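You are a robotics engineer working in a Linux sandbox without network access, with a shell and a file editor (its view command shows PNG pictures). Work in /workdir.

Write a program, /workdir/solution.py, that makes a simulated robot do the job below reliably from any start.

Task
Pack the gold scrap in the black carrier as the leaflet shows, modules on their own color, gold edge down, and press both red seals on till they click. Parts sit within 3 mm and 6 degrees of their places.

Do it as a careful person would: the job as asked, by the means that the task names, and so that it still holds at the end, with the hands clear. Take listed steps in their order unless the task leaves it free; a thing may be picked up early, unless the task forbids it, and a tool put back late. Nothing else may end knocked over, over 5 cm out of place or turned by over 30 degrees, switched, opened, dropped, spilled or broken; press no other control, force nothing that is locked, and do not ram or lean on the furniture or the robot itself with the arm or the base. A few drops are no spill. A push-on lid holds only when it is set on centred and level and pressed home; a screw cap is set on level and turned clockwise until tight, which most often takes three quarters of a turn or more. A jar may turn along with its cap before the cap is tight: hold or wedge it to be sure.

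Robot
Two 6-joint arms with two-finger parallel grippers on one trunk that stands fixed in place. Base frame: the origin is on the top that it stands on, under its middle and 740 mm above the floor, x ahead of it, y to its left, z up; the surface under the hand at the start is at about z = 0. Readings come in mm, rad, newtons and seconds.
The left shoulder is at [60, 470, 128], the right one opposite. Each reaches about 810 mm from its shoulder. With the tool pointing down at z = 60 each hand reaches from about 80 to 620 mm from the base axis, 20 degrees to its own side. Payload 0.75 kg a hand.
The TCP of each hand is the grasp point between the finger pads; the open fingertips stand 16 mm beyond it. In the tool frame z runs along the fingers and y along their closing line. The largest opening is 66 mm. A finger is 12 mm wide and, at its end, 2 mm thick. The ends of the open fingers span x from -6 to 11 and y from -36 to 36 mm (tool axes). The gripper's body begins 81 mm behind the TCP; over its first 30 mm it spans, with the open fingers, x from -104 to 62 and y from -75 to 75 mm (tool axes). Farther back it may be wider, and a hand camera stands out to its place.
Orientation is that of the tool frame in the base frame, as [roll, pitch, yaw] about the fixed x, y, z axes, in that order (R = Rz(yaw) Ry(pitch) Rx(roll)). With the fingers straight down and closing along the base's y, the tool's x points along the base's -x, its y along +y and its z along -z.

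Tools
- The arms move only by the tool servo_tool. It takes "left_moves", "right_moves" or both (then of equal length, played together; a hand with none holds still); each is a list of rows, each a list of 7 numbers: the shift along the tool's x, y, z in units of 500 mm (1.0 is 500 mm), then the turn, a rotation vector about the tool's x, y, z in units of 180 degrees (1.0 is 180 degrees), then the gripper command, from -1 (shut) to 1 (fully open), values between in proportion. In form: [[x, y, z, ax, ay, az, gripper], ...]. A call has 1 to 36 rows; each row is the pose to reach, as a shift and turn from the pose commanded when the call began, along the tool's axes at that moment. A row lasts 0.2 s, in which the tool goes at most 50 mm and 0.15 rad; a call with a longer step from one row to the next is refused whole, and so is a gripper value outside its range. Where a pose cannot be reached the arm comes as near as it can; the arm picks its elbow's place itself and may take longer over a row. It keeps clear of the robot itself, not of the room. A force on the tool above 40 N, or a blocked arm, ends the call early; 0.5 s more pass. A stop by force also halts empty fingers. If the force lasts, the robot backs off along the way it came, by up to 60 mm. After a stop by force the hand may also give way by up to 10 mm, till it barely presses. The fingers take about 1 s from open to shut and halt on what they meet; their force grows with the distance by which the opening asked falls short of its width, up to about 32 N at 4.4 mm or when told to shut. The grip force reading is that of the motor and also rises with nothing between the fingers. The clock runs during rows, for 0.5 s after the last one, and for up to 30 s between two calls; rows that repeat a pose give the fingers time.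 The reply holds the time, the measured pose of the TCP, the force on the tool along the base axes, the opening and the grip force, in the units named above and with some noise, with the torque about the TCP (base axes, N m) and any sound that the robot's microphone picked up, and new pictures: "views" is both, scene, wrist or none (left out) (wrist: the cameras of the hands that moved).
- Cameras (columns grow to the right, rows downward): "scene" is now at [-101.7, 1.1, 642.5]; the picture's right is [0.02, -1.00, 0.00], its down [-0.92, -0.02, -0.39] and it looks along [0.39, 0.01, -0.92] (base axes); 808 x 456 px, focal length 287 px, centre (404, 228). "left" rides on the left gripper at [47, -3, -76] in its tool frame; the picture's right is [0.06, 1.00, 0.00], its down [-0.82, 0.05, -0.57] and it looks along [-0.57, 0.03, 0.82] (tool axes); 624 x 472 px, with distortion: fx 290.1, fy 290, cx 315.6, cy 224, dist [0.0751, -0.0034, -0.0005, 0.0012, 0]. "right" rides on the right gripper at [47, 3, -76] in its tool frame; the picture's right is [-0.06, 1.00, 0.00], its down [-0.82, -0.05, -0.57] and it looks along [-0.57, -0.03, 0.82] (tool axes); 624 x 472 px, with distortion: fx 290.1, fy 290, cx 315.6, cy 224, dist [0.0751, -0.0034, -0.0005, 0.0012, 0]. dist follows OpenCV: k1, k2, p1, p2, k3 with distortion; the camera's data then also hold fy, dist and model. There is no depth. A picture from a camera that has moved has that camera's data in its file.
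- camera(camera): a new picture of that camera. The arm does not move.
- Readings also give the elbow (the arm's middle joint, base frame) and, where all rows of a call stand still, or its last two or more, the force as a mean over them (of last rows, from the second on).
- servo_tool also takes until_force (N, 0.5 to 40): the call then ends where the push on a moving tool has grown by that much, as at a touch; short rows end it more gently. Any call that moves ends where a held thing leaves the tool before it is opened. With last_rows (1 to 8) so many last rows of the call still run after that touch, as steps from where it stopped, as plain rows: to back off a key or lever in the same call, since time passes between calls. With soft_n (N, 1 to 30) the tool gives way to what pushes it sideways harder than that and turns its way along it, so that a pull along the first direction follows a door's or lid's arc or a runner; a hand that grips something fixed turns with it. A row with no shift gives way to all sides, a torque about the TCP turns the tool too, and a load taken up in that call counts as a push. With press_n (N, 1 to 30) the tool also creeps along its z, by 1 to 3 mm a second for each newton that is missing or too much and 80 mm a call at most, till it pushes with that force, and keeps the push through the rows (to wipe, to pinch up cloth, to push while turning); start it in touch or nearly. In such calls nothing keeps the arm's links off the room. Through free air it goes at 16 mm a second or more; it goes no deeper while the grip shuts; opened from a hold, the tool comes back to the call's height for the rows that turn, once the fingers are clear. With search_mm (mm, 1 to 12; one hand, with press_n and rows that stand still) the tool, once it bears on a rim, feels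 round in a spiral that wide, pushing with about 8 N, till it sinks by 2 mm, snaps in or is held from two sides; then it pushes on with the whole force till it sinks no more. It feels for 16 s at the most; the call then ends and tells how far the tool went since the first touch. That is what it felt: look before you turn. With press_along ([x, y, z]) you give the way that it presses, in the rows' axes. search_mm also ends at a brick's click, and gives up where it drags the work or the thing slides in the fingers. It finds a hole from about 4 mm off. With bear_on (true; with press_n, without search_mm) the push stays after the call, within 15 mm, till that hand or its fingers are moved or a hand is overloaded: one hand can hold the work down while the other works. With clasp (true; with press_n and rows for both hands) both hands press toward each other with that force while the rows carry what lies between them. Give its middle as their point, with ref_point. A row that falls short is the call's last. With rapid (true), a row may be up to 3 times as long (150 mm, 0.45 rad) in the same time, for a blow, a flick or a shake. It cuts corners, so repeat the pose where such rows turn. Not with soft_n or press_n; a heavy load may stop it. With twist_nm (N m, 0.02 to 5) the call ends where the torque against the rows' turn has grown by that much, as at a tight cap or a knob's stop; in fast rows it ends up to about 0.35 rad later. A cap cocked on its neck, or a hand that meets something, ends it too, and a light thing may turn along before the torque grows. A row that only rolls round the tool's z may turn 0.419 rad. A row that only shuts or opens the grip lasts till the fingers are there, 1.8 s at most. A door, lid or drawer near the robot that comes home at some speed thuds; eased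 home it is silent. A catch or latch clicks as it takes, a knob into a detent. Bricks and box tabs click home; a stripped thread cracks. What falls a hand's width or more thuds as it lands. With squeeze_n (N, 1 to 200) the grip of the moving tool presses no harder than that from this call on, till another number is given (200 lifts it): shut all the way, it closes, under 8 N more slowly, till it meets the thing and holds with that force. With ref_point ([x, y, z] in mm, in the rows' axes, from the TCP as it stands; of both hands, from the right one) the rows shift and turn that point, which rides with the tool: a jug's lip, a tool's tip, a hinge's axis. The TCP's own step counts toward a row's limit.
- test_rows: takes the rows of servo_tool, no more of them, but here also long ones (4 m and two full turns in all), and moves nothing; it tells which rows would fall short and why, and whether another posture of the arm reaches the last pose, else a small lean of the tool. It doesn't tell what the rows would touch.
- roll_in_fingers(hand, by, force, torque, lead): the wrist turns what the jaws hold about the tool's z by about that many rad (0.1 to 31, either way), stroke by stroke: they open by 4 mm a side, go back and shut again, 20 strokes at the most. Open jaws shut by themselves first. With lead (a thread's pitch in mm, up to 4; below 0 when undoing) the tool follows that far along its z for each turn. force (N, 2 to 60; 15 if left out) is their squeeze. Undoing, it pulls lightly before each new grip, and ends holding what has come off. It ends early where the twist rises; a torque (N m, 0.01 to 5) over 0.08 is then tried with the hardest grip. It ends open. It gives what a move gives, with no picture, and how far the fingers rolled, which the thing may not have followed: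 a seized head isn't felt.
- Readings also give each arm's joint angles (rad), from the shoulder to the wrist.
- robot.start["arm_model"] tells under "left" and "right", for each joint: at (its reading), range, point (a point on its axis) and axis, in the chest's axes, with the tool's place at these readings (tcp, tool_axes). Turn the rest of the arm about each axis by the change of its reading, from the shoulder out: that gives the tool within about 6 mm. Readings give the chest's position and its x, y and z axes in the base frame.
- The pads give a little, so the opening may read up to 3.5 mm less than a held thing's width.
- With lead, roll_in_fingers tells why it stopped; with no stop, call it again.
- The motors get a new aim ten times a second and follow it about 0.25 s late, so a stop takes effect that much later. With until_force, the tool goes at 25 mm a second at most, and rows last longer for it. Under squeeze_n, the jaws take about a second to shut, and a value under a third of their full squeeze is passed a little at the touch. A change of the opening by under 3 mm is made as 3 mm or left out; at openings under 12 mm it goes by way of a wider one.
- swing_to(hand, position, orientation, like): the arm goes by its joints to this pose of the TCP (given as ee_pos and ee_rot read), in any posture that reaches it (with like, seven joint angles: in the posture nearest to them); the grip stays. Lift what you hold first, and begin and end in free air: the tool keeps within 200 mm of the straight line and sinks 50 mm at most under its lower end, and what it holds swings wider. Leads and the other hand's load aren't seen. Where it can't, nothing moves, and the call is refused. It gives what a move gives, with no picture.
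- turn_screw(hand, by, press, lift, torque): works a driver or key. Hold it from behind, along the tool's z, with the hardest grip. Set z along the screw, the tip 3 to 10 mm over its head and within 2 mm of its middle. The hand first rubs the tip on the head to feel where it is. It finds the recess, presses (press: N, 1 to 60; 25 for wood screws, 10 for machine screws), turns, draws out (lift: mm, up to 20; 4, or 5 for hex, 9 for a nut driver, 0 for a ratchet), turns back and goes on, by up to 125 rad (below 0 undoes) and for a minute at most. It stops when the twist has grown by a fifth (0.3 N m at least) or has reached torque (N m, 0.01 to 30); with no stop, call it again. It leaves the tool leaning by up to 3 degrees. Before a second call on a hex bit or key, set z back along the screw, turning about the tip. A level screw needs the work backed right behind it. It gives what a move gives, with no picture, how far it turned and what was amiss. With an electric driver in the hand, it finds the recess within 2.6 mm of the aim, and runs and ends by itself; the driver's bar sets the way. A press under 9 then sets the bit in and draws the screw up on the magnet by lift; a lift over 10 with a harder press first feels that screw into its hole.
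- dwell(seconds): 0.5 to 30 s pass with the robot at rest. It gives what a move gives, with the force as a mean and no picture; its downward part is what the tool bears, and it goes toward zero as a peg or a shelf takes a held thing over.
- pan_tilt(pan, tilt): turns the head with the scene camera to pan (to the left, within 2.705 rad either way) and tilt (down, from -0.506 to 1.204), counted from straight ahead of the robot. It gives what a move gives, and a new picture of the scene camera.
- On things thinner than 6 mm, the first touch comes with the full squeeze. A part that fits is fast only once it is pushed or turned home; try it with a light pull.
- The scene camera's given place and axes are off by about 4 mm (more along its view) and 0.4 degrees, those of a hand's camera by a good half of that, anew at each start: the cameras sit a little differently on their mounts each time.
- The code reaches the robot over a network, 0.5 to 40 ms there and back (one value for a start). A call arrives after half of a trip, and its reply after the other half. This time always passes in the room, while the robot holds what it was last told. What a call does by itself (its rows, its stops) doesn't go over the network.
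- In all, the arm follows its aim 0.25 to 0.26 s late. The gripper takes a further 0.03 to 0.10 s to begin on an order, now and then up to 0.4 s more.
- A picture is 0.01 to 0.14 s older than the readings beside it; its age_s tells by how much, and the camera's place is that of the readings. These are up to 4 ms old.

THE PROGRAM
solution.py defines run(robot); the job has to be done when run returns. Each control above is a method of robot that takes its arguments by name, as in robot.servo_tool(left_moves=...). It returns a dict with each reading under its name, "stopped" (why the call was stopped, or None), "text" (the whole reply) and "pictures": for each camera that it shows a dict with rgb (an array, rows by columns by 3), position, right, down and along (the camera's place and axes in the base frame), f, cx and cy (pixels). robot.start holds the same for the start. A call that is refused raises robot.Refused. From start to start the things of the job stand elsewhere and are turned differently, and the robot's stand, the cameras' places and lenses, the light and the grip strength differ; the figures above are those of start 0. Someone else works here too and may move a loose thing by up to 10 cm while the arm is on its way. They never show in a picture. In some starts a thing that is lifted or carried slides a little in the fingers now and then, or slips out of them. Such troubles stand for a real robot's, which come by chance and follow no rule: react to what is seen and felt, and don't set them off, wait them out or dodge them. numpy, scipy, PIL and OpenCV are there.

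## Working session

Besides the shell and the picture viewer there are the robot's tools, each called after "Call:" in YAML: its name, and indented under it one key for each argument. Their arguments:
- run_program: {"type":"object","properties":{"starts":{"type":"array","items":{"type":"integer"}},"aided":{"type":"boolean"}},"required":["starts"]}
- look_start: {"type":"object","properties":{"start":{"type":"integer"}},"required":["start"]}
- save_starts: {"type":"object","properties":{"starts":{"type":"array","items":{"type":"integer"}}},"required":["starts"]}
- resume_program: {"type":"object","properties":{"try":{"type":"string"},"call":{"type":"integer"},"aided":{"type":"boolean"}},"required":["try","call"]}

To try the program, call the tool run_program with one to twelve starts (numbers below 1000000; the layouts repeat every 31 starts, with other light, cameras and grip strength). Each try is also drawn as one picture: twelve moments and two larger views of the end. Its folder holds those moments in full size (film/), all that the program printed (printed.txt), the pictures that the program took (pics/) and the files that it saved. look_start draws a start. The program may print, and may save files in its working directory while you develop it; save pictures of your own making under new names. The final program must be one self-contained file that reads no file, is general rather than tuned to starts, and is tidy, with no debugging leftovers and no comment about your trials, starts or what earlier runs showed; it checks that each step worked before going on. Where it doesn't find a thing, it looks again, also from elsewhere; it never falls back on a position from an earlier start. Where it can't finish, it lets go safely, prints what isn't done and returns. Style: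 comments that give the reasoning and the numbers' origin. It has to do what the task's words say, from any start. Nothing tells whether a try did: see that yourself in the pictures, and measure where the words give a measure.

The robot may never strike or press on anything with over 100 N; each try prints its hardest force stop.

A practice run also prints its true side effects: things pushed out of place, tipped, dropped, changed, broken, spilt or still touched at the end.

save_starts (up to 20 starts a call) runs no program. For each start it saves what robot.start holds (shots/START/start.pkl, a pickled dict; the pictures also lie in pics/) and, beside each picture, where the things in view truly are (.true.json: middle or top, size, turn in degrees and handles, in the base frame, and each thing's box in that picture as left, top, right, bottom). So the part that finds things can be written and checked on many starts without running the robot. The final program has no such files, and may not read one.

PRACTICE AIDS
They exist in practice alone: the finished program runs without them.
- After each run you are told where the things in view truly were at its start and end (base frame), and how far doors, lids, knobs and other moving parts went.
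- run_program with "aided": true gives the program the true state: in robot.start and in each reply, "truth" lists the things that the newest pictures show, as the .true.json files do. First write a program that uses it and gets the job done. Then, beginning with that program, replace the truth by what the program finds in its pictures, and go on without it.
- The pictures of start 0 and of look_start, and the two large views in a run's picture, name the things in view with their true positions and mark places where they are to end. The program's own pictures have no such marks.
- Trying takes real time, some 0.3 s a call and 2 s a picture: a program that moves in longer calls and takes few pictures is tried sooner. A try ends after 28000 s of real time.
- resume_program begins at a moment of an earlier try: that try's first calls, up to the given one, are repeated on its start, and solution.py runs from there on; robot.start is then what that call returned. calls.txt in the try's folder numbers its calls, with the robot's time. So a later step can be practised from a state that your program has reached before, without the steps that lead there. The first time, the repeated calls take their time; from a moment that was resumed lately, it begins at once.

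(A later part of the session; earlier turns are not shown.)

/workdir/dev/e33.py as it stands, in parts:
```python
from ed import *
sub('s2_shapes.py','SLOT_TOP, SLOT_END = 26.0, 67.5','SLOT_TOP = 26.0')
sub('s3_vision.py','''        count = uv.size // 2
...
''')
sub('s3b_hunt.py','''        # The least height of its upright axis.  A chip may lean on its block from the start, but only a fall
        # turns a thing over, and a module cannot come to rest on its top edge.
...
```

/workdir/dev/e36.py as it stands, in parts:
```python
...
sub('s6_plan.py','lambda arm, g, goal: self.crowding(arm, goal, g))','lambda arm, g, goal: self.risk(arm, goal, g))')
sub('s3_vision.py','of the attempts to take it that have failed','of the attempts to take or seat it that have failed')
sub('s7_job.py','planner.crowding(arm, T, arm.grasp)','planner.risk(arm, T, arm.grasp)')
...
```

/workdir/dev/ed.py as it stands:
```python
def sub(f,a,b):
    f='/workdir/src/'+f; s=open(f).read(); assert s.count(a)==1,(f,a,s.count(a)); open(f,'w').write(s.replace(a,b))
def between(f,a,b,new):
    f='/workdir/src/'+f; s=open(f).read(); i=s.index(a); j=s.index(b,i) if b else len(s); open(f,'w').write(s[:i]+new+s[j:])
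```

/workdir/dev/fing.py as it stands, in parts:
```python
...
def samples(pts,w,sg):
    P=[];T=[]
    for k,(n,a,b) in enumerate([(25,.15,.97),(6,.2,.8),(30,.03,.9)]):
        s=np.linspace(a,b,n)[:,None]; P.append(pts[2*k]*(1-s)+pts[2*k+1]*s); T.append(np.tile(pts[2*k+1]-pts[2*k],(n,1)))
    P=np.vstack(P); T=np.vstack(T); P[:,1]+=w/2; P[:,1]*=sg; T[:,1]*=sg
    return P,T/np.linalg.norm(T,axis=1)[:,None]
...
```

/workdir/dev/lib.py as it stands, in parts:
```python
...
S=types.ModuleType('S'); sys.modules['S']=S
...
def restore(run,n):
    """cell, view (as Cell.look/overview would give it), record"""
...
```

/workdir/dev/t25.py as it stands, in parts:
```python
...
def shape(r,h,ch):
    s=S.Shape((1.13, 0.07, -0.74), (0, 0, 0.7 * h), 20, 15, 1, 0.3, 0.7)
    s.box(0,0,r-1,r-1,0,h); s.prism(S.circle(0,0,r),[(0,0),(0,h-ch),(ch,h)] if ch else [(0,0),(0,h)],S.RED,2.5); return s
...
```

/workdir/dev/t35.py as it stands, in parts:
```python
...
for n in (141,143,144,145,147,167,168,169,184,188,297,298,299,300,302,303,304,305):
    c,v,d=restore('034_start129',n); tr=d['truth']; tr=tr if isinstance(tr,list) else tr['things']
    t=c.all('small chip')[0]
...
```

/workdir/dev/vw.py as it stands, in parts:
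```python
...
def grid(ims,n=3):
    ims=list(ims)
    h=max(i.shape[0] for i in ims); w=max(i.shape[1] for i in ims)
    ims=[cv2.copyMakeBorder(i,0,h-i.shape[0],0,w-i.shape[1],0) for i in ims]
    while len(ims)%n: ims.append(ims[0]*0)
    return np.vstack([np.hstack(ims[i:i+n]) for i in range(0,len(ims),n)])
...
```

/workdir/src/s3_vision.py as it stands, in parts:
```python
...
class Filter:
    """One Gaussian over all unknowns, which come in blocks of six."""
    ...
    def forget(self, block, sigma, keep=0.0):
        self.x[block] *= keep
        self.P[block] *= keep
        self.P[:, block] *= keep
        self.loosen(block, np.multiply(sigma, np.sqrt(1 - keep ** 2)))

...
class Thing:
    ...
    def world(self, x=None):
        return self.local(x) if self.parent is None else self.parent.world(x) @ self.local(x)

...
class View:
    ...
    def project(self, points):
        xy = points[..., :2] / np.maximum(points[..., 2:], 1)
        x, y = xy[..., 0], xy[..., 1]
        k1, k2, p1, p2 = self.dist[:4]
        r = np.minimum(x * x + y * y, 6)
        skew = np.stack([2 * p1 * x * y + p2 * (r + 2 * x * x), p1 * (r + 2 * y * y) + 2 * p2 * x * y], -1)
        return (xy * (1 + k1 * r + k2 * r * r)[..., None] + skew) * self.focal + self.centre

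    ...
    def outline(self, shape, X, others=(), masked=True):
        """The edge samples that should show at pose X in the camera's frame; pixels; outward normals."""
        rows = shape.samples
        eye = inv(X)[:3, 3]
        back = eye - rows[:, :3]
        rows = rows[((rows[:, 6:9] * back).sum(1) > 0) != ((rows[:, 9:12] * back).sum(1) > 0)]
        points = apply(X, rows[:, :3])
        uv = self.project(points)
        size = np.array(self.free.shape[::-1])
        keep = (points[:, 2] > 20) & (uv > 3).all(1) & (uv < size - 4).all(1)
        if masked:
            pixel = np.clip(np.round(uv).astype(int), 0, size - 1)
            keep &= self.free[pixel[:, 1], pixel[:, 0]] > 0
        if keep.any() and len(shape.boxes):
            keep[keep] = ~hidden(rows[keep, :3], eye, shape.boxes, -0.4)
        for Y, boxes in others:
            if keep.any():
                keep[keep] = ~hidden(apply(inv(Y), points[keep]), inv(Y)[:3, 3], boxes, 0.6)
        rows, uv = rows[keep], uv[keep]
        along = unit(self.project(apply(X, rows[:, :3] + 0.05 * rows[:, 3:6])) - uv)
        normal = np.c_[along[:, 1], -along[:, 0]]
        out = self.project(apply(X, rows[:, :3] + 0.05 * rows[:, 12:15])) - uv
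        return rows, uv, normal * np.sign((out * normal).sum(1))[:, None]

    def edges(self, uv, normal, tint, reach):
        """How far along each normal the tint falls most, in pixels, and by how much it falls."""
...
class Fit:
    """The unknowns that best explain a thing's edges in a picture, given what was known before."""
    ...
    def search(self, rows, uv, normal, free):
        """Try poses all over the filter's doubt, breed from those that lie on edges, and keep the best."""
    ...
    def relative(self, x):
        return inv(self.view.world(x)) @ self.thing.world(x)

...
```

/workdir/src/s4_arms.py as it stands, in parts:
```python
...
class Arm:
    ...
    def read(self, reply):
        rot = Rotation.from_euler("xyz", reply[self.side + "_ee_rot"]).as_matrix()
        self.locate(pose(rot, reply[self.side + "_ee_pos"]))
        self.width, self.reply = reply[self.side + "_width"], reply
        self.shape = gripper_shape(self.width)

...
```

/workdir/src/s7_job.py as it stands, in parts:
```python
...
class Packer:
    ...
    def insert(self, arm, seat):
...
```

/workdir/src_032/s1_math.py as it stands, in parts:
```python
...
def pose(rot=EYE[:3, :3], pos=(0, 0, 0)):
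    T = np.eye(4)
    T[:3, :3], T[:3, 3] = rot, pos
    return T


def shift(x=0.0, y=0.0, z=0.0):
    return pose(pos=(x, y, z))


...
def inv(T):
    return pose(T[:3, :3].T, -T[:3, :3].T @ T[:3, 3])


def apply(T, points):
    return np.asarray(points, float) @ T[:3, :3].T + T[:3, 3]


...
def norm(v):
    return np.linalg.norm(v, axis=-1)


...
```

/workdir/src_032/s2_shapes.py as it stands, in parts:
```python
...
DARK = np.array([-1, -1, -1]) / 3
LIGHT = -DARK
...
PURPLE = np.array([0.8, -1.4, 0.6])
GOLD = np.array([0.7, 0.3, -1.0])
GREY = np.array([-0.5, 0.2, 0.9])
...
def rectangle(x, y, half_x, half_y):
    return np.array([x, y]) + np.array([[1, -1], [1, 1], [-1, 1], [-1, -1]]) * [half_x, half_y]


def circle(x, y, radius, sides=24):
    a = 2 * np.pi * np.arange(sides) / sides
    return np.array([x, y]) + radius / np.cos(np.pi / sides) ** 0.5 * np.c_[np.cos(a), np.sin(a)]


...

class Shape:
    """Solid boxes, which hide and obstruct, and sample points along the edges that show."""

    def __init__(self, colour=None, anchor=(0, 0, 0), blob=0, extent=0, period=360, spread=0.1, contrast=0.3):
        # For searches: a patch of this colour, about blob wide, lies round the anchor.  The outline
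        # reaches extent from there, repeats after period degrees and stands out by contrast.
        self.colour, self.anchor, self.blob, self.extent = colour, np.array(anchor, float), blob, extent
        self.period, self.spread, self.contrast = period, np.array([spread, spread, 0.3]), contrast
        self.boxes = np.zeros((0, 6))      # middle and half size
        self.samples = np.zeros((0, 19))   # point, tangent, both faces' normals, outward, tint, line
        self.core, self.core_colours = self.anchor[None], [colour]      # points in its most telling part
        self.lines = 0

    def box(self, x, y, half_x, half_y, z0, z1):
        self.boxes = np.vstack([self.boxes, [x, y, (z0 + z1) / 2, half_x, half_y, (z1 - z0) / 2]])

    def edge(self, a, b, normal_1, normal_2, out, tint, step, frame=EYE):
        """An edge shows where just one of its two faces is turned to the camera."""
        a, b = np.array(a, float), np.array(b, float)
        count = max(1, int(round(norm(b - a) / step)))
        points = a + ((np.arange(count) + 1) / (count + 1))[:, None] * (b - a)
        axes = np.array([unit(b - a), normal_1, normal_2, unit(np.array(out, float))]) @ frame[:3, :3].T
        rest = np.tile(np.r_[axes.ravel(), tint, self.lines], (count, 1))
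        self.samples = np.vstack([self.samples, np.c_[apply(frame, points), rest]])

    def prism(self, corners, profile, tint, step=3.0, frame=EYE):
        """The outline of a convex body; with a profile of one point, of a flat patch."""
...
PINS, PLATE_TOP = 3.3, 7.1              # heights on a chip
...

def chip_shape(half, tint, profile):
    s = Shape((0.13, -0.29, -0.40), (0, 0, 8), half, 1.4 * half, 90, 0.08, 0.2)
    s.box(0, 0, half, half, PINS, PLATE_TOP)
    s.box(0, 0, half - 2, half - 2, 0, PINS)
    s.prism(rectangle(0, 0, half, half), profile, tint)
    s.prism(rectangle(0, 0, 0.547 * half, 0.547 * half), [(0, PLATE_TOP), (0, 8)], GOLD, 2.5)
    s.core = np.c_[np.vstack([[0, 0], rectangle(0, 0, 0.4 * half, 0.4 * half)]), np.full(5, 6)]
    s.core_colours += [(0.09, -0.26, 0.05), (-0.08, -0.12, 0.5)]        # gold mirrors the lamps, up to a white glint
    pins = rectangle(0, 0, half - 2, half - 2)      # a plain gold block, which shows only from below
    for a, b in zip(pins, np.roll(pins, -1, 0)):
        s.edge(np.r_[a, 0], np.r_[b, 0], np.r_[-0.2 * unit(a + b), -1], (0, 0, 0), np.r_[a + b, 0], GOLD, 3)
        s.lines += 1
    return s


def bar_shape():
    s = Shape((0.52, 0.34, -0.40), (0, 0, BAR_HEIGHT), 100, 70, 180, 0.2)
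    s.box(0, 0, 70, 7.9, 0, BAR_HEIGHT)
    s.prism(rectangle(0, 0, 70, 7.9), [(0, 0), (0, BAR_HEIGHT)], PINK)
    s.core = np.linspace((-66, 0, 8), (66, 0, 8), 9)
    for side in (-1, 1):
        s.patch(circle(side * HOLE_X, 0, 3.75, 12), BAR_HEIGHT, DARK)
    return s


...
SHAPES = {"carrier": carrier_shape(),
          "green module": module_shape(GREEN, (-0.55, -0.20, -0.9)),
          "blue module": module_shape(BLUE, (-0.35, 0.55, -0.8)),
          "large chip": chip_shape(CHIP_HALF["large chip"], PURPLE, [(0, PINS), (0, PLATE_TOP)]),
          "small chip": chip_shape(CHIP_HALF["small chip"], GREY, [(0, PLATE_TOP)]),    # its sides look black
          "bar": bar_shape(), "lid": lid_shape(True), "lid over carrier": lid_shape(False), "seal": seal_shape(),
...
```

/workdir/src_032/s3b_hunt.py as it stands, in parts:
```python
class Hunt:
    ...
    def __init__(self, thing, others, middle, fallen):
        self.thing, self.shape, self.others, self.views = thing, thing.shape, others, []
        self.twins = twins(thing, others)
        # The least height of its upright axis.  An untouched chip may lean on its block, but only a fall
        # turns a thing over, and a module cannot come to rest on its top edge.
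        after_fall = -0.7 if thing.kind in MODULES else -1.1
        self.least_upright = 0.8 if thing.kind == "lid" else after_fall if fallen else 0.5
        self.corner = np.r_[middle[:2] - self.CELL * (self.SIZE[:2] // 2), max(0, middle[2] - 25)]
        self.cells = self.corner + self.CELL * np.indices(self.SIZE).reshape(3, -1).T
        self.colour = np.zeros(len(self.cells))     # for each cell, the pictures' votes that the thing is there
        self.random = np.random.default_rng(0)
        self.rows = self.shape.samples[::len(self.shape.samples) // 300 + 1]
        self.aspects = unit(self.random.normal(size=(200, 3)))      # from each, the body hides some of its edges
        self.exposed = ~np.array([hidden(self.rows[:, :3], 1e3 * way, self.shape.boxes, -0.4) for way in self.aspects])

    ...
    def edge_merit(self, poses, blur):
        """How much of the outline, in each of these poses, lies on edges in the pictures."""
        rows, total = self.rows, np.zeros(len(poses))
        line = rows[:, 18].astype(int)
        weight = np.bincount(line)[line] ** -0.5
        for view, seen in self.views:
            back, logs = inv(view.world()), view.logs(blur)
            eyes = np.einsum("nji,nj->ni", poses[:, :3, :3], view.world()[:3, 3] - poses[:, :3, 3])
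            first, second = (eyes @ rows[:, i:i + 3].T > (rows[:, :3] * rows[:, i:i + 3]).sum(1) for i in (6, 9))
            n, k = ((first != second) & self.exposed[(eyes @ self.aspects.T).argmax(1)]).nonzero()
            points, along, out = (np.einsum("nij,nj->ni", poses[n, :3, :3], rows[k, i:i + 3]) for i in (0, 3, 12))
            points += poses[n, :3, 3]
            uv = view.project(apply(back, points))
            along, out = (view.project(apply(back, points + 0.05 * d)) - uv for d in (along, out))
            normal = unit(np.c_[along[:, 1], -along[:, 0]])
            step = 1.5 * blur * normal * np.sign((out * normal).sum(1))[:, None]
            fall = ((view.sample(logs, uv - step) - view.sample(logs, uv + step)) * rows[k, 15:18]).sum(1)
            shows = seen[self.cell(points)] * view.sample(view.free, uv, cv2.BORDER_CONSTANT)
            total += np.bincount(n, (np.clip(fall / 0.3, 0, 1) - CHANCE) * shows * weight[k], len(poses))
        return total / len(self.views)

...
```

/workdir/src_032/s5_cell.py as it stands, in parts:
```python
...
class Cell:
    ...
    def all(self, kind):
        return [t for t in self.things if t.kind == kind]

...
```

View /workdir/v/a.png

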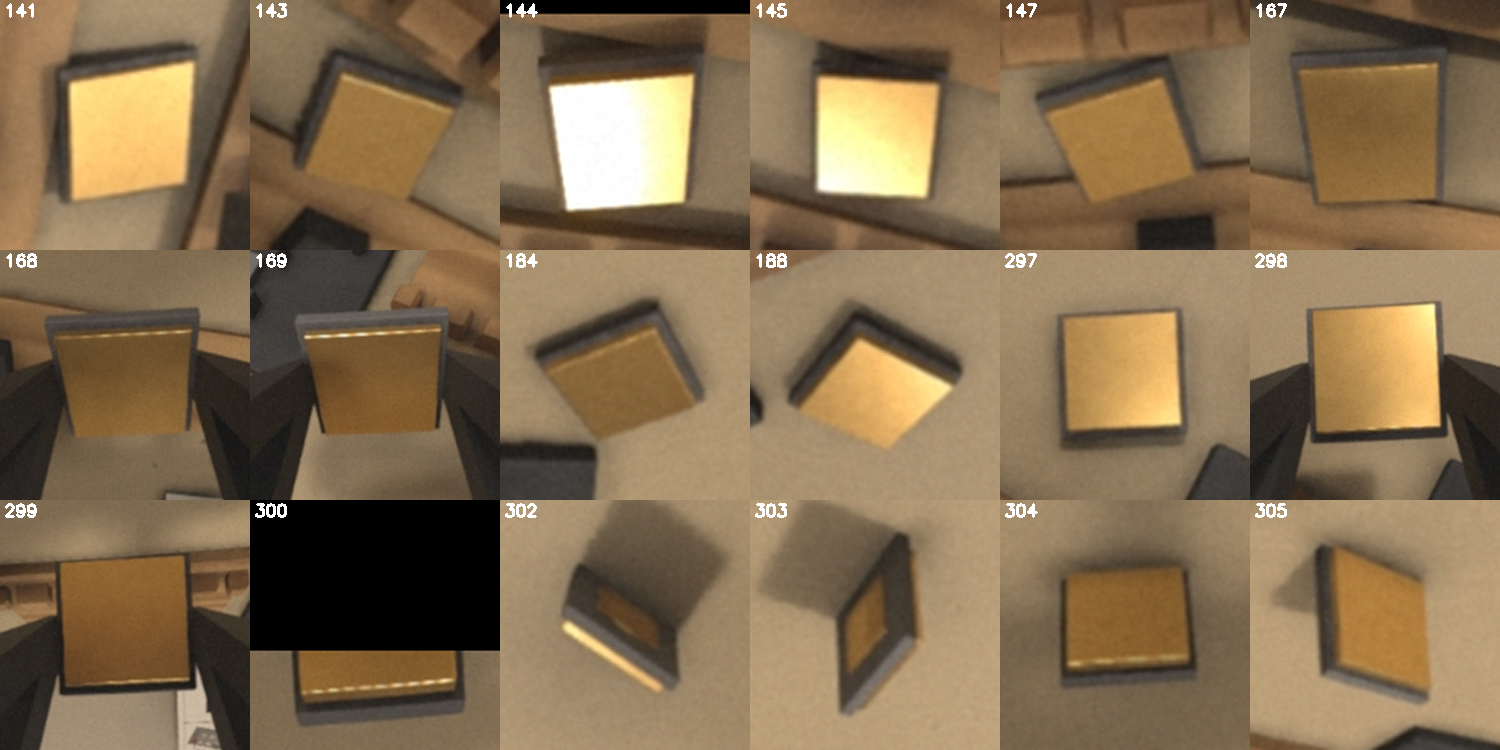

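```bash
cd /workdir/dev; cat > t36.py <<'E'
import re,glob,numpy as np
rows=[];ver=[]
for f in sorted(glob.glob('/workdir/runs/0[23]*/log.txt')):
    run=f.split('/')[-2]
    if int(run[:3])<24: continue
    L=open(f).read().split('\n'); kind=None; last=None; look=None
    for i,l in enumerate(L):
        m=re.search(r'PACK (\D+\d)',l)
        if m: kind=m[1]
        m=re.search(r'look (\d+)',l)
        if m: look=int(m[1])
        if not kind or 'chip' not in kind: continue
        if re.search(r'(ok  |FAIL) '+kind,l): last=l
        m=re.search(r'misfit \[(.*?)\] z \[(.*?)\] (F \[(.*?)\])?',l)
        if m and last and 'ERR' in last:
            z=np.array(m[2].split(),float); e=float(re.search(r'ERR \[(.*?)\]',last)[1].split()[2]); tt=int(re.search(r'true yaw \S+ tilt (\d+)',last)[1])
            et=float(re.search(r'tilt ([\d.]+)',last)[1])
            if m[3]: rows.append((z.max(),z.mean()-e-0.55,tt,float(m[4].split(',')[2]),'release' in L[i+1],run,look,kind))
            else: ver.append((z.max(),z.max()-z.min(),et,tt,run,look,kind))
print(len(rows),len(ver))
a=np.array([r[:5] for r in rows],float)
for lo,hi in zip(np.arange(-2,6,.5),np.arange(-1.5,6.5,.5)):
    s=a[(a[:,0]>=lo)&(a[:,0]<hi)]
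    if len(s): print(lo,len(s),'true mean h',np.percentile(s[:,1],[0,50,100]).round(1),'F',np.percentile(s[:,3],[0,50,100]).round(0),'released',int(s[:,4].sum()))
for r in rows:
    if 1.2<r[0]<3.4: print([round(float(x),1) for x in r[:4]],r[4:])
print('verify')
for v in sorted(ver,key=lambda v:-v[2])[:25]: print([round(float(x),1) for x in v[:4]],v[4:])
print([v for v in ver if v[3]>2 and v[2]<3])
E
python3 t36.py; python3 - <<'E'
import sys; sys.path.insert(0,'/workdir/dev')
from lib import *
for k,s in S.SHAPES.items(): print(k,len(s.samples))
E
cat ed.py
```

```text
649 235
-1.0 3 true mean h [-0.  -0.   0.1] F [6. 6. 7.] released 3
-0.5 45 true mean h [-0.4  0.   0.4] F [1. 6. 9.] released 45
0.0 113 true mean h [-0.3  0.   1. ] F [ 0.  6. 13.] released 113
0.5 49 true mean h [-0.2  0.   1. ] F [ 0.  6. 11.] released 49
1.0 17 true mean h [-0.3  1.   1.2] F [ 1.  5. 12.] released 17
1.5 1 true mean h [0.9 0.9 0.9] F [1. 1. 1.] released 1
3.0 4 true mean h [0.9 3.9 4. ] F [-0. 15. 16.] released 4
3.5 14 true mean h [2.2 4.  5.4] F [ 1. 10. 15.] released 0
4.0 49 true mean h [1.1 4.1 5.4] F [ 1. 11. 19.] released 0
4.5 151 true mean h [2.9 5.  5.4] F [ 5. 12. 20.] released 0
5.0 172 true mean h [2.1 5.  5.3] F [ 2. 12. 20.] released 0
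5.5 27 true mean h [3.9 5.  6. ] F [ 8. 13. 21.] released 0
[3.2, 4.0, 3.0, 14.2] (True, '024_start78', 208, 'small chip0')
[1.3, 1.1, 2.0, 4.2] (True, '028_start109', 136, 'large chip1')
[1.3, 1.2, 3.0, 6.0] (True, '032_start123', 146, 'small chip1')
[3.0, 0.9, 2.0, -0.3] (True, '033_start26', 141, 'small chip0')
[1.6, 0.9, 1.0, 1.4] (True, '034_start119', 126, 'small chip0')
[3.3, 4.0, 1.0, 16.1] (True, '034_start125', 142, 'large chip1')
[3.2, 3.9, 4.0, 15.3] (True, '034_start125', 167, 'small chip0')
verify
[6.5, 7.0, 10.3, 10.0] ('024_start78', 209, 'small chip0')
[5.6, 6.3, 8.3, 10.0] ('024_start78', 210, 'small chip0')
[3.1, 5.0, 5.8, 7.0] ('034_start125', 143, 'large chip1')
[3.1, 5.2, 5.4, 7.0] ('034_start125', 144, 'large chip1')
[2.3, 3.4, 5.2, 10.0] ('034_start125', 168, 'small chip0')
[0.7, 1.6, 2.3, 0.0] ('034_start131', 148, 'small chip1')
[-0.0, 1.4, 2.1, 0.0] ('028_start100', 131, 'small chip1')
[0.8, 1.5, 2.0, 0.0] ('028_start106', 173, 'small chip0')
[0.4, 1.5, 1.8, 0.0] ('024_start49', 122, 'large chip0')
[0.9, 1.4, 1.8, 0.0] ('024_start75', 202, 'small chip0')
[0.8, 1.5, 1.8, 0.0] ('028_start104', 158, 'small chip1')
[0.5, 2.1, 1.8, 0.0] ('028_start110', 118, 'large chip0')
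[0.8, 1.3, 1.7, 0.0] ('024_start65', 159, 'small chip1')
[0.9, 1.5, 1.7, 0.0] ('028_start103', 114, 'large chip0')
[0.2, 1.8, 1.7, 0.0] ('032_start114', 139, 'large chip0')
[0.5, 1.9, 1.7, 0.0] ('032_start116', 105, 'large chip0')
[1.3, 1.4, 1.7, 0.0] ('034_start133', 144, 'small chip1')
[1.5, 1.4, 1.7, 0.0] ('034_start139', 209, 'small chip0')
[0.4, 1.8, 1.6, 0.0] ('024_start65', 130, 'large chip0')
[0.1, 1.7, 1.6, 0.0] ('028_start106', 141, 'large chip0')
[0.8, 1.3, 1.6, 0.0] ('028_start110', 138, 'small chip0')
[0.5, 1.4, 1.6, 0.0] ('032_start123', 147, 'small chip1')
[1.0, 1.8, 1.6, 0.0] ('034_start100', 120, 'large chip1')
[0.7, 1.5, 1.6, 0.0] ('034_start135', 123, 'large chip0')
[0.4, 1.2, 1.5, 0.0] ('024_start71', 124, 'small chip1')
[]
carrier 1840
green module 240
blue module 240
large chip 276
small chip 152
bar 252
lid 706
lid over carrier 522
seal 276
rack 684
leaflet 106
fingers 120
def sub(f,a,b):
    f='/workdir/src/'+f; s=open(f).read(); assert s.count(a)==1,(f,a,s.count(a)); open(f,'w').write(s.replace(a,b))
def between(f,a,b,new):
    f='/workdir/src/'+f; s=open(f).read(); i=s.index(a); j=s.index(b,i) if b else len(s); open(f,'w').write(s[:i]+new+s[j:])
```

```bash
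cd /workdir/dev; cat > t37.py <<'E'
import re,glob,numpy as np,collections
ver=collections.defaultdict(list)
for f in sorted(glob.glob('/workdir/runs/0[23]*/log.txt')):
    run=f.split('/')[-2]
    if int(run[:3])<24: continue
    L=open(f).read().split('\n'); kind=None; last=None; look=None
    for i,l in enumerate(L):
        m=re.search(r'PACK (\D+\d)',l)
        if m: kind=m[1]
        m=re.search(r'look (\d+)',l)
        if m: look=int(m[1])
        if not kind: continue
        if re.search(r'(ok  |FAIL) '+kind,l): last=l
        m=re.search(r'misfit \[(.*?)\] z \[(.*?)\] (F \[(.*?)\])?',l)
        if m and last and 'ERR' in last and not m[3]:
            z=np.array(m[2].split(),float); e=float(re.search(r'ERR \[(.*?)\]',last)[1].split()[2]); tt=int(re.search(r'true yaw \S+ tilt (\d+)',last)[1])
            ver[kind[:-1].split()[-1]].append((round(z.max()-min(0,z.min()),1),z.max(),round(z.mean()-e,1),tt,run[:3]+run[9:],look))
for k,v in ver.items():
    print(k,len(v)); 
    for x in sorted(v,reverse=True)[:10]: print('   ',*x)
E
python3 t37.py
```

```text
module 356
    18.3 18.3 0.2 0 028101 24
    16.2 16.2 0.0 0 028100 63
    3.5 0.9 0.2 0 034125 43
    3.2 1.7 -0.1 0 02468 29
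    2.6 2.1 -0.1 0 034100 31
    2.6 2.0 0.0 0 028100 31
    1.7 1.5 0.0 0 034131 39
    1.7 0.2 0.1 0 028100 64
    1.6 -0.3 -0.1 0 032123 29
    1.4 0.5 -0.0 0 032121 32
chip 235
    7.4 7.4 4.2 1 033124 151
    7.0 6.5 3.6 10 02478 209
    6.3 5.6 3.5 10 02478 210
    5.2 3.1 2.6 7 034125 144
    5.0 3.1 2.6 7 034125 143
    3.4 2.3 3.4 10 034125 168
    2.1 0.5 0.6 0 028110 118
    1.9 0.5 0.4 0 032116 105
    1.8 1.0 0.5 0 034100 120
    1.8 0.4 0.6 0 02465 130
bar 57
    1.0 1.0 0.1 0 034139 229
    0.9 0.9 0.2 0 02467 183
    0.9 0.9 0.1 0 034133 173
    0.9 0.9 0.0 0 032116 146
    0.9 0.6 0.2 0 028105 203
    0.8 0.8 0.2 0 028104 178
    0.8 0.8 0.1 0 033139 213
    0.7 0.7 0.2 0 034119 150
    0.6 0.6 0.2 0 034135 162
    0.6 0.6 0.2 0 032121 160
lid 57
    6.3 4.0 0.1 0 032118 167
    6.0 1.5 0.0 0 034135 174
    5.6 1.1 -0.1 0 034139 243
    5.3 1.3 0.1 0 028110 174
    4.9 2.5 0.1 0 02478 251
    4.9 1.0 -0.0 0 02877 201
    4.3 1.3 0.1 0 028104 190
    3.1 3.1 -0.2 0 028102 178
    2.9 1.8 -0.1 0 028107 170
    2.7 1.5 -0.0 0 034125 205
seal 140
    5.2 5.2 0.7 0 03322 200
    5.1 5.1 0.6 0 032115 259
    4.6 4.6 0.7 0 02478 272
    4.1 4.1 1.3 0 028107 177
    4.1 4.1 0.6 0 033127 165
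    3.6 3.6 1.7 0 028105 236
    3.1 3.1 0.4 0 032123 183
    2.9 2.9 0.5 0 034131 189
    2.7 2.7 0.4 0 033128 174
    2.7 2.7 0.3 0 034133 206
```

```bash
cd /workdir; rm -rf src_034; cp -r src src_034; cd dev; cat > e37.py <<'E'
from ed import *
sub('s2_shapes.py','''        self.samples = np.zeros((0, 19))   # point, tangent, both faces' normals, outward, tint, line
''','''        self.samples = np.zeros((0, 20))   # point, tangent, both faces' normals, outward, tint, line, stance
''')
sub('s2_shapes.py','''        self.lines = 0

''','''        self.lines, self.stance = 0, 0     # edges of stance 1 show only on an upright thing, of -1 on a fallen one

''')
sub('s2_shapes.py','np.r_[axes.ravel(), tint, self.lines]','np.r_[axes.ravel(), tint, self.lines, self.stance]')
between('s2_shapes.py','def chip_shape','def bar_shape','''def chip_shape(half, tint, profile, unlit):
    """A ceramic plate with a gold cap on top and a block of gold pins below.  Only its top faces the lamps."""
    s = Shape((0.13, -0.29, -0.40), (0, 0, 8), half, 1.4 * half, 90, 0.08, 0.2)
    s.box(0, 0, half, half, PINS, PLATE_TOP)
    s.box(0, 0, half - 2, half - 2, 0, PINS)
    s.prism(rectangle(0, 0, 0.547 * half, 0.547 * half), [(0, PLATE_TOP), (0, 8)], GOLD, 2.5)
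    s.stance = 1
    s.prism(rectangle(0, 0, half, half), profile, tint)
    s.stance = -1
    s.prism(rectangle(0, 0, half, half), [(0, PINS), (0, PLATE_TOP)], unlit)
    s.prism(rectangle(0, 0, half - 2, half - 2), [(0, 0), (0, PINS)], GOLD)
    s.core = np.c_[np.vstack([[0, 0], rectangle(0, 0, 0.4 * half, 0.4 * half)]), np.full(5, 6)]
    s.core_colours += [(0.09, -0.26, 0.05), (-0.08, -0.12, 0.5)]        # gold mirrors the lamps, up to a white glint
    return s


''')
sub('s2_shapes.py','PURPLE, [(0, PINS), (0, PLATE_TOP)]),','PURPLE, [(0, PINS), (0, PLATE_TOP)], PURPLE + DARK),')
sub('s2_shapes.py','GREY, [(0, PLATE_TOP)]),    # its sides look black','GREY, [(0, PLATE_TOP)], DARK),    # its sides look black')
sub('s2_shapes.py','''class Shape:
''','''def in_stance(rows, poses):
    """Which of these edge samples belong to the thing's look in each pose: it is upright within 45 degrees."""
    return np.multiply.outer(poses[..., 2, 2] - 0.7, rows[:, 19]) >= 0


class Shape:
''')
sub('s3_vision.py','''        rows = shape.samples
        eye = inv(X)''','''        rows = shape.samples[in_stance(shape.samples, self.world() @ X)]
        eye = inv(X)''')
sub('s3b_hunt.py','''            n, k = ((first != second) & self.exposed[(eyes @ self.aspects.T).argmax(1)]).nonzero()
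''','''            exposed = self.exposed[(eyes @ self.aspects.T).argmax(1)]
            n, k = ((first != second) & exposed & in_stance(rows, poses)).nonzero()
''')
sub('s3b_hunt.py','len(self.shape.samples) // 300 + 1]','len(self.shape.samples) // 480 + 1]')
E
python3 e37.py; cat > t38.py <<'E'
from lib import *
import itertools
def truth_pose(n,c):
    if n<168: return S.shift(384,-154.8,9.6)@S.pose(T0[:3,:3])
c,v,d=restore('034_start129',167); T0=c.all('small chip')[0].world()
c,v,d=restore('034_start129',297); T1=c.all('small chip')[0].world()
c,v,d=restore('034_start129',300); T2=S.shift(2.5,0,0)@c.all('small chip')[0].world()
c,v,d=restore('034_start129',122); L0=c.all('large chip')[0].world()
sets={'up0':('small chip',T0,list(range(141,150))+[167]),'up1':('small chip',T1,[171,172,173,174,175,182,183,184,186,187,188,297]),'edge':('small chip',T2,[302,303,304,305,306,308,309,310]),'large':('large chip',L0,[119,120,121,122])}
data={k:[restore('034_start129',n) for n in s[2]] for k,s in sets.items()}
def test(name):
    for k,(kind,T,ns) in sets.items():
        out=[]
        for c,v,d in data[k]:
            t=c.all(kind)[0]; t.shape=S.SHAPES[kind]; K=S.Filter(c.kalman); K.forget(t.block,np.array([3,3,.5,.01,.01,.05]) if k!='edge' else np.array([3,3,.5,.01,.01,.03])); t.base,t.parent=T,None
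            f=S.Fit(K,v,t,c.things); out.append((f.share,f.evidence))
        o=np.array(out); print(name,k,o.mean(0).round(2),' '.join(f'{a:.2f}/{b:.1f}' for a,b in o))
g={}; src=open('/workdir/src_034/s2_shapes.py').read(); old=src[src.index('def chip_shape'):src.index('def bar_shape')]
exec(old,S.__dict__,g)
S.SHAPES['small chip']=g['chip_shape'](17.5,S.GREY,[(0,S.PLATE_TOP)]); S.SHAPES['large chip']=g['chip_shape'](24.5,S.PURPLE,[(0,S.PINS),(0,S.PLATE_TOP)]); test('old')
for name,a,b in (('dark',S.DARK,S.DARK),('mix',S.DARK+np.array([-.5,0,.5]),S.DARK+S.PURPLE),('chroma',np.array([-.9,0,.9]),S.PURPLE)):
    S.SHAPES['small chip']=S.chip_shape(17.5,S.GREY,[(0,S.PLATE_TOP)],a); S.SHAPES['large chip']=S.chip_shape(24.5,S.PURPLE,[(0,S.PINS),(0,S.PLATE_TOP)],b); test(name)
E
python3 t38.py
```

```text
old up0 [0.51 0.71] 0.61/1.5 0.61/1.4 0.57/1.1 0.15/-1.3 0.23/-1.1 0.66/1.5 0.60/1.4 0.64/1.7 0.36/-0.9 0.63/1.7
old up1 [0.51 1.17] 0.46/0.2 0.34/0.1 0.32/0.0 0.55/1.5 0.60/2.0 0.60/1.8 0.57/1.7 0.60/1.9 0.49/1.2 0.54/1.4 0.46/0.4 0.60/1.8
old edge [0.42 1.12] 0.39/1.0 0.39/1.2 0.54/1.5 0.60/2.2 0.40/1.6 0.28/-1.4 0.35/1.2 0.41/1.7
old large [0.59 1.15] 0.61/1.7 0.68/0.9 0.47/0.3 0.61/1.8
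dark up0 [0.48 0.64] 0.40/0.3 0.52/0.5 0.47/0.2 0.41/-0.5 0.43/-0.0 0.48/1.1 0.74/1.7 0.53/1.1 0.20/0.4 0.67/1.6
dark up1 [0.71 2.62] 0.57/0.9 0.39/0.7 0.81/3.3 0.80/2.9 0.82/4.2 0.70/2.2 0.71/2.3 0.82/3.0 0.85/3.7 0.57/2.1 0.56/1.9 0.90/4.1
dark edge [0.71 3.65] 0.88/4.1 0.66/3.5 0.85/3.7 0.74/3.9 0.60/3.3 0.48/1.8 0.73/4.1 0.75/4.7
dark large [0.56 1.87] 0.66/2.4 0.52/1.9 0.29/-0.6 0.76/3.7
mix up0 [0.47 0.64] 0.43/0.6 0.45/0.5 0.38/0.1 0.41/-0.5 0.40/-0.2 0.49/1.2 0.70/1.7 0.53/1.2 0.28/-0.3 0.67/2.1
mix up1 [0.7  2.53] 0.57/0.9 0.36/0.6 0.81/3.3 0.73/2.7 0.82/3.9 0.68/2.9 0.70/2.3 0.82/2.7 0.84/3.6 0.55/1.5 0.56/1.9 0.90/4.1
mix edge [0.73 3.9 ] 0.86/4.1 0.67/3.6 0.85/3.9 0.75/4.2 0.72/4.3 0.48/2.0 0.73/4.2 0.75/4.7
mix large [0.6  2.16] 0.70/2.7 0.53/2.1 0.40/0.0 0.78/3.8
chroma up0 [ 0.42 -0.13] 0.44/0.5 0.44/-0.5 0.49/-0.2 0.22/-1.0 0.34/-0.8 0.42/0.7 0.64/0.5 0.49/0.4 0.13/-2.0 0.64/1.0
chroma up1 [0.53 0.54] 0.38/-0.7 0.25/-1.5 0.48/1.0 0.62/1.1 0.65/1.1 0.59/0.9 0.68/0.9 0.51/0.7 0.66/1.7 0.53/0.6 0.50/-0.8 0.53/1.4
chroma edge [0.55 1.31] 0.61/1.9 0.40/1.1 0.54/1.5 0.72/1.0 0.59/2.0 0.45/0.2 0.50/1.2 0.55/1.7
chroma large [0.54 0.76] 0.55/1.0 0.60/0.7 0.33/-0.7 0.68/2.1
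```

```bash
cd /workdir/dev; cat > t39.py <<'E'
exec(open('t38.py').read().split("g={}")[0])
ims=[]
for k,idx in (('up0',(0,1,2,4,8,9)),('up1',(0,1,9,10,11)),('large',(0,1,2,3)),('edge',(1,5,6))):
    kind,T,ns=sets[k]
    for i in idx:
        c,v,d=data[k][i]
        t=c.all(kind)[0]; t.shape=S.SHAPES[kind]; K=S.Filter(c.kalman); K.forget(t.block,np.array([3,3,.5,.01,.01,.05])); t.base,t.parent=T,None
        f=S.Fit(K,v,t,c.things); X=f.relative(f.x)
        rows,uv,nn=v.outline(t.shape,X); off,fall=v.edges(uv,nn,rows[:,15:18],2)
        p=S.apply(X,[0,0,4]); u0=v.project(p); r=int(290*t.shape.extent*1.2/np.linalg.norm(p))+6
        im=cv2.copyMakeBorder(np.ascontiguousarray(v.rgb[:,:,::-1]).astype(np.uint8),300,300,300,300,cv2.BORDER_CONSTANT); u,w=(u0+300).astype(int)
        im=cv2.resize(im[w-r:w+r,u-r:u+r],(260,260),interpolation=cv2.INTER_CUBIC); kk=130/r
        for q,o,fa,row in zip(uv,off,fall,rows):
            cv2.circle(im,tuple(((q+300-(u-r,w-r)+.5)*kk).astype(int).tolist()),2 if row[15]<0 else 1,(0,255,0) if fa>.06 and abs(o)<.9 else (0,0,255),-1)
        cv2.putText(im,f'{ns[i]} {f.share:.2f}',(4,16),0,.55,(255,255,255),2); ims.append(im)
cv2.imwrite('/workdir/v/a.png',grid(ims,6))
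E
python3 t39.py
```

```text
(no output)
```

View /workdir/v/a.png

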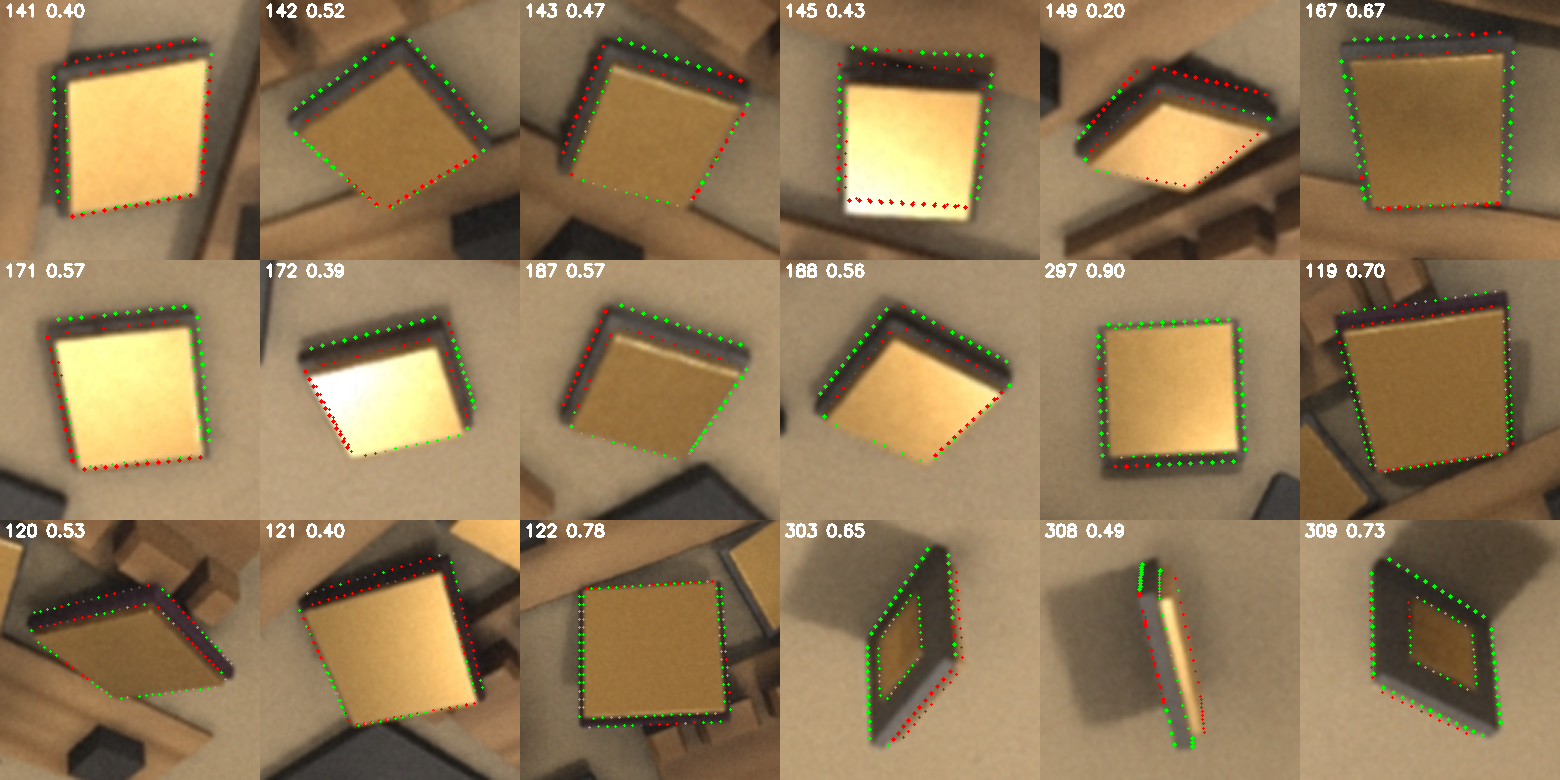

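```bash
cd /workdir/dev; cat > t40.py <<'E'
exec(open('t38.py').read().split("g={}")[0].replace("print(name,k,o.mean(0).round(2),' '.join(f'{a:.2f}/{b:.1f}' for a,b in o))","print(f'{name if k==\"up0\" else \"\"}',k,o.mean(0).round(2),round(np.min(o[:,0]),2),end=' ')"))
from S import *
def mk(half,tint,profile,unlit,pins,plate,k):
    s = Shape((0.13, -0.29, -0.40), (0, 0, 8), half, 1.4 * half, 90, 0.08, 0.2)
    s.box(0, 0, half, half, PINS, PLATE_TOP)
    s.box(0, 0, half - 2, half - 2, 0, PINS)
    s.prism(rectangle(0, 0, 0.547 * half, 0.547 * half), [(0, PLATE_TOP), (0, 8)], GOLD, 2.5)
    s.stance = 1
    s.prism(rectangle(0, 0, half, half), profile, tint)
    s.stance = -1
    s.prism(rectangle(0, 0, half, half), plate, unlit)
    s.prism(rectangle(0, 0, half - 2, half - 2), pins, GOLD+k*LIGHT)
    return s
for pins in ([(0,0)],[(0,0),(0,1)],[(0,0),(0,2)],[(0,0),(0,3.3)]):
  for plate in ([(0,PLATE_TOP)],[(0,PINS),(0,PLATE_TOP)],[(0,2.3),(0,PLATE_TOP)]):
    for k in (0,.5):
        S.SHAPES['small chip']=mk(17.5,GREY,[(0,PLATE_TOP)],DARK+np.array([-.3,0,.3]),pins,plate,k); S.SHAPES['large chip']=mk(24.5,PURPLE,[(0,PINS),(0,PLATE_TOP)],DARK+PURPLE,pins,plate,k)
        test(f'{pins[-1][1]} {plate[0][1]} {k}'); print()
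E
python3 t40.py
```

```text
0 7.1 0 up0 [0.62 1.55] 0.19  up1 [0.8  2.73] 0.43  edge [0.7  3.07] 0.35  large [0.64 1.61] 0.44 
0 7.1 0.5 up0 [0.68 2.21] 0.27  up1 [0.85 3.08] 0.64  edge [0.67 3.1 ] 0.45  large [0.7  2.18] 0.46 
0 3.3 0 up0 [0.58 1.57] 0.2  up1 [0.75 3.01] 0.41  edge [0.72 3.69] 0.32  large [0.6  2.21] 0.45 
0 3.3 0.5 up0 [0.65 2.29] 0.53  up1 [0.77 3.24] 0.56  edge [0.71 3.6 ] 0.41  large [0.62 2.65] 0.44 
0 2.3 0 up0 [0.55 1.39] 0.15  up1 [0.73 2.78] 0.24  edge [0.72 3.55] 0.32  large [0.6  2.23] 0.43 
0 2.3 0.5 up0 [0.63 2.17] 0.48  up1 [0.74 2.96] 0.24  edge [0.7  3.62] 0.42  large [0.63 2.72] 0.45 
1 7.1 0 up0 [0.59 1.39] 0.18  up1 [0.8  2.71] 0.45  edge [0.72 3.39] 0.36  large [0.69 1.92] 0.37 
1 7.1 0.5 up0 [0.66 2.1 ] 0.33  up1 [0.82 2.93] 0.55  edge [0.72 3.58] 0.47  large [0.75 2.47] 0.48 
1 3.3 0 up0 [0.55 1.32] 0.23  up1 [0.73 2.89] 0.38  edge [0.74 3.87] 0.38  large [0.62 2.41] 0.4 
1 3.3 0.5 up0 [0.61 2.01] 0.41  up1 [0.77 3.18] 0.49  edge [0.76 4.04] 0.51  large [0.64 2.85] 0.42 
1 2.3 0 up0 [0.55 1.35] 0.15  up1 [0.72 2.7 ] 0.34  edge [0.72 3.76] 0.38  large [0.63 2.51] 0.41 
1 2.3 0.5 up0 [0.61 2.04] 0.38  up1 [0.76 3.04] 0.41  edge [0.74 4.05] 0.49  large [0.66 2.93] 0.42 
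2 7.1 0 up0 [0.55 1.14] 0.18  up1 [0.78 2.6 ] 0.46  edge [0.73 3.4 ] 0.47  large [0.67 1.71] 0.44 
2 7.1 0.5 up0 [0.64 1.98] 0.4  up1 [0.8  2.77] 0.55  edge [0.74 3.59] 0.59  large [0.72 2.28] 0.38 
2 3.3 0 up0 [0.52 1.14] 0.23  up1 [0.72 2.79] 0.34  edge [0.75 3.94] 0.51  large [0.61 2.3 ] 0.43 
2 3.3 0.5 up0 [0.59 1.8 ] 0.41  up1 [0.74 2.88] 0.46  edge [0.76 3.97] 0.5  large [0.63 2.81] 0.4 
2 2.3 0 up0 [0.52 1.14] 0.16  up1 [0.7  2.53] 0.26  edge [0.74 3.84] 0.49  large [0.62 2.13] 0.45 
2 2.3 0.5 up0 [0.59 1.81] 0.36  up1 [0.72 2.68] 0.41  edge [0.75 4.08] 0.59  large [0.64 2.55] 0.35 
3.3 7.1 0 up0 [0.49 0.7 ] 0.24  up1 [0.76 2.45] 0.48  edge [0.7  3.12] 0.44  large [0.63 1.49] 0.38 
3.3 7.1 0.5 up0 [0.55 1.3 ] 0.42  up1 [0.77 2.54] 0.54  edge [0.69 3.24] 0.46  large [0.7  2.16] 0.46 
3.3 3.3 0 up0 [0.47 0.59] 0.28  up1 [0.7  2.56] 0.34  edge [0.72 3.84] 0.48  large [0.6  2.16] 0.4 
3.3 3.3 0.5 up0 [0.52 1.2 ] 0.38  up1 [0.71 2.6 ] 0.46  edge [0.72 3.9 ] 0.48  large [0.62 2.64] 0.48 
3.3 2.3 0 up0 [0.45 0.52] 0.16  up1 [0.69 2.43] 0.29  edge [0.72 3.57] 0.51  large [0.59 1.87] 0.38 
3.3 2.3 0.5 up0 [0.51 1.16] 0.33  up1 [0.69 2.46] 0.37  edge [0.71 3.66] 0.5  large [0.64 2.52] 0.46 
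```

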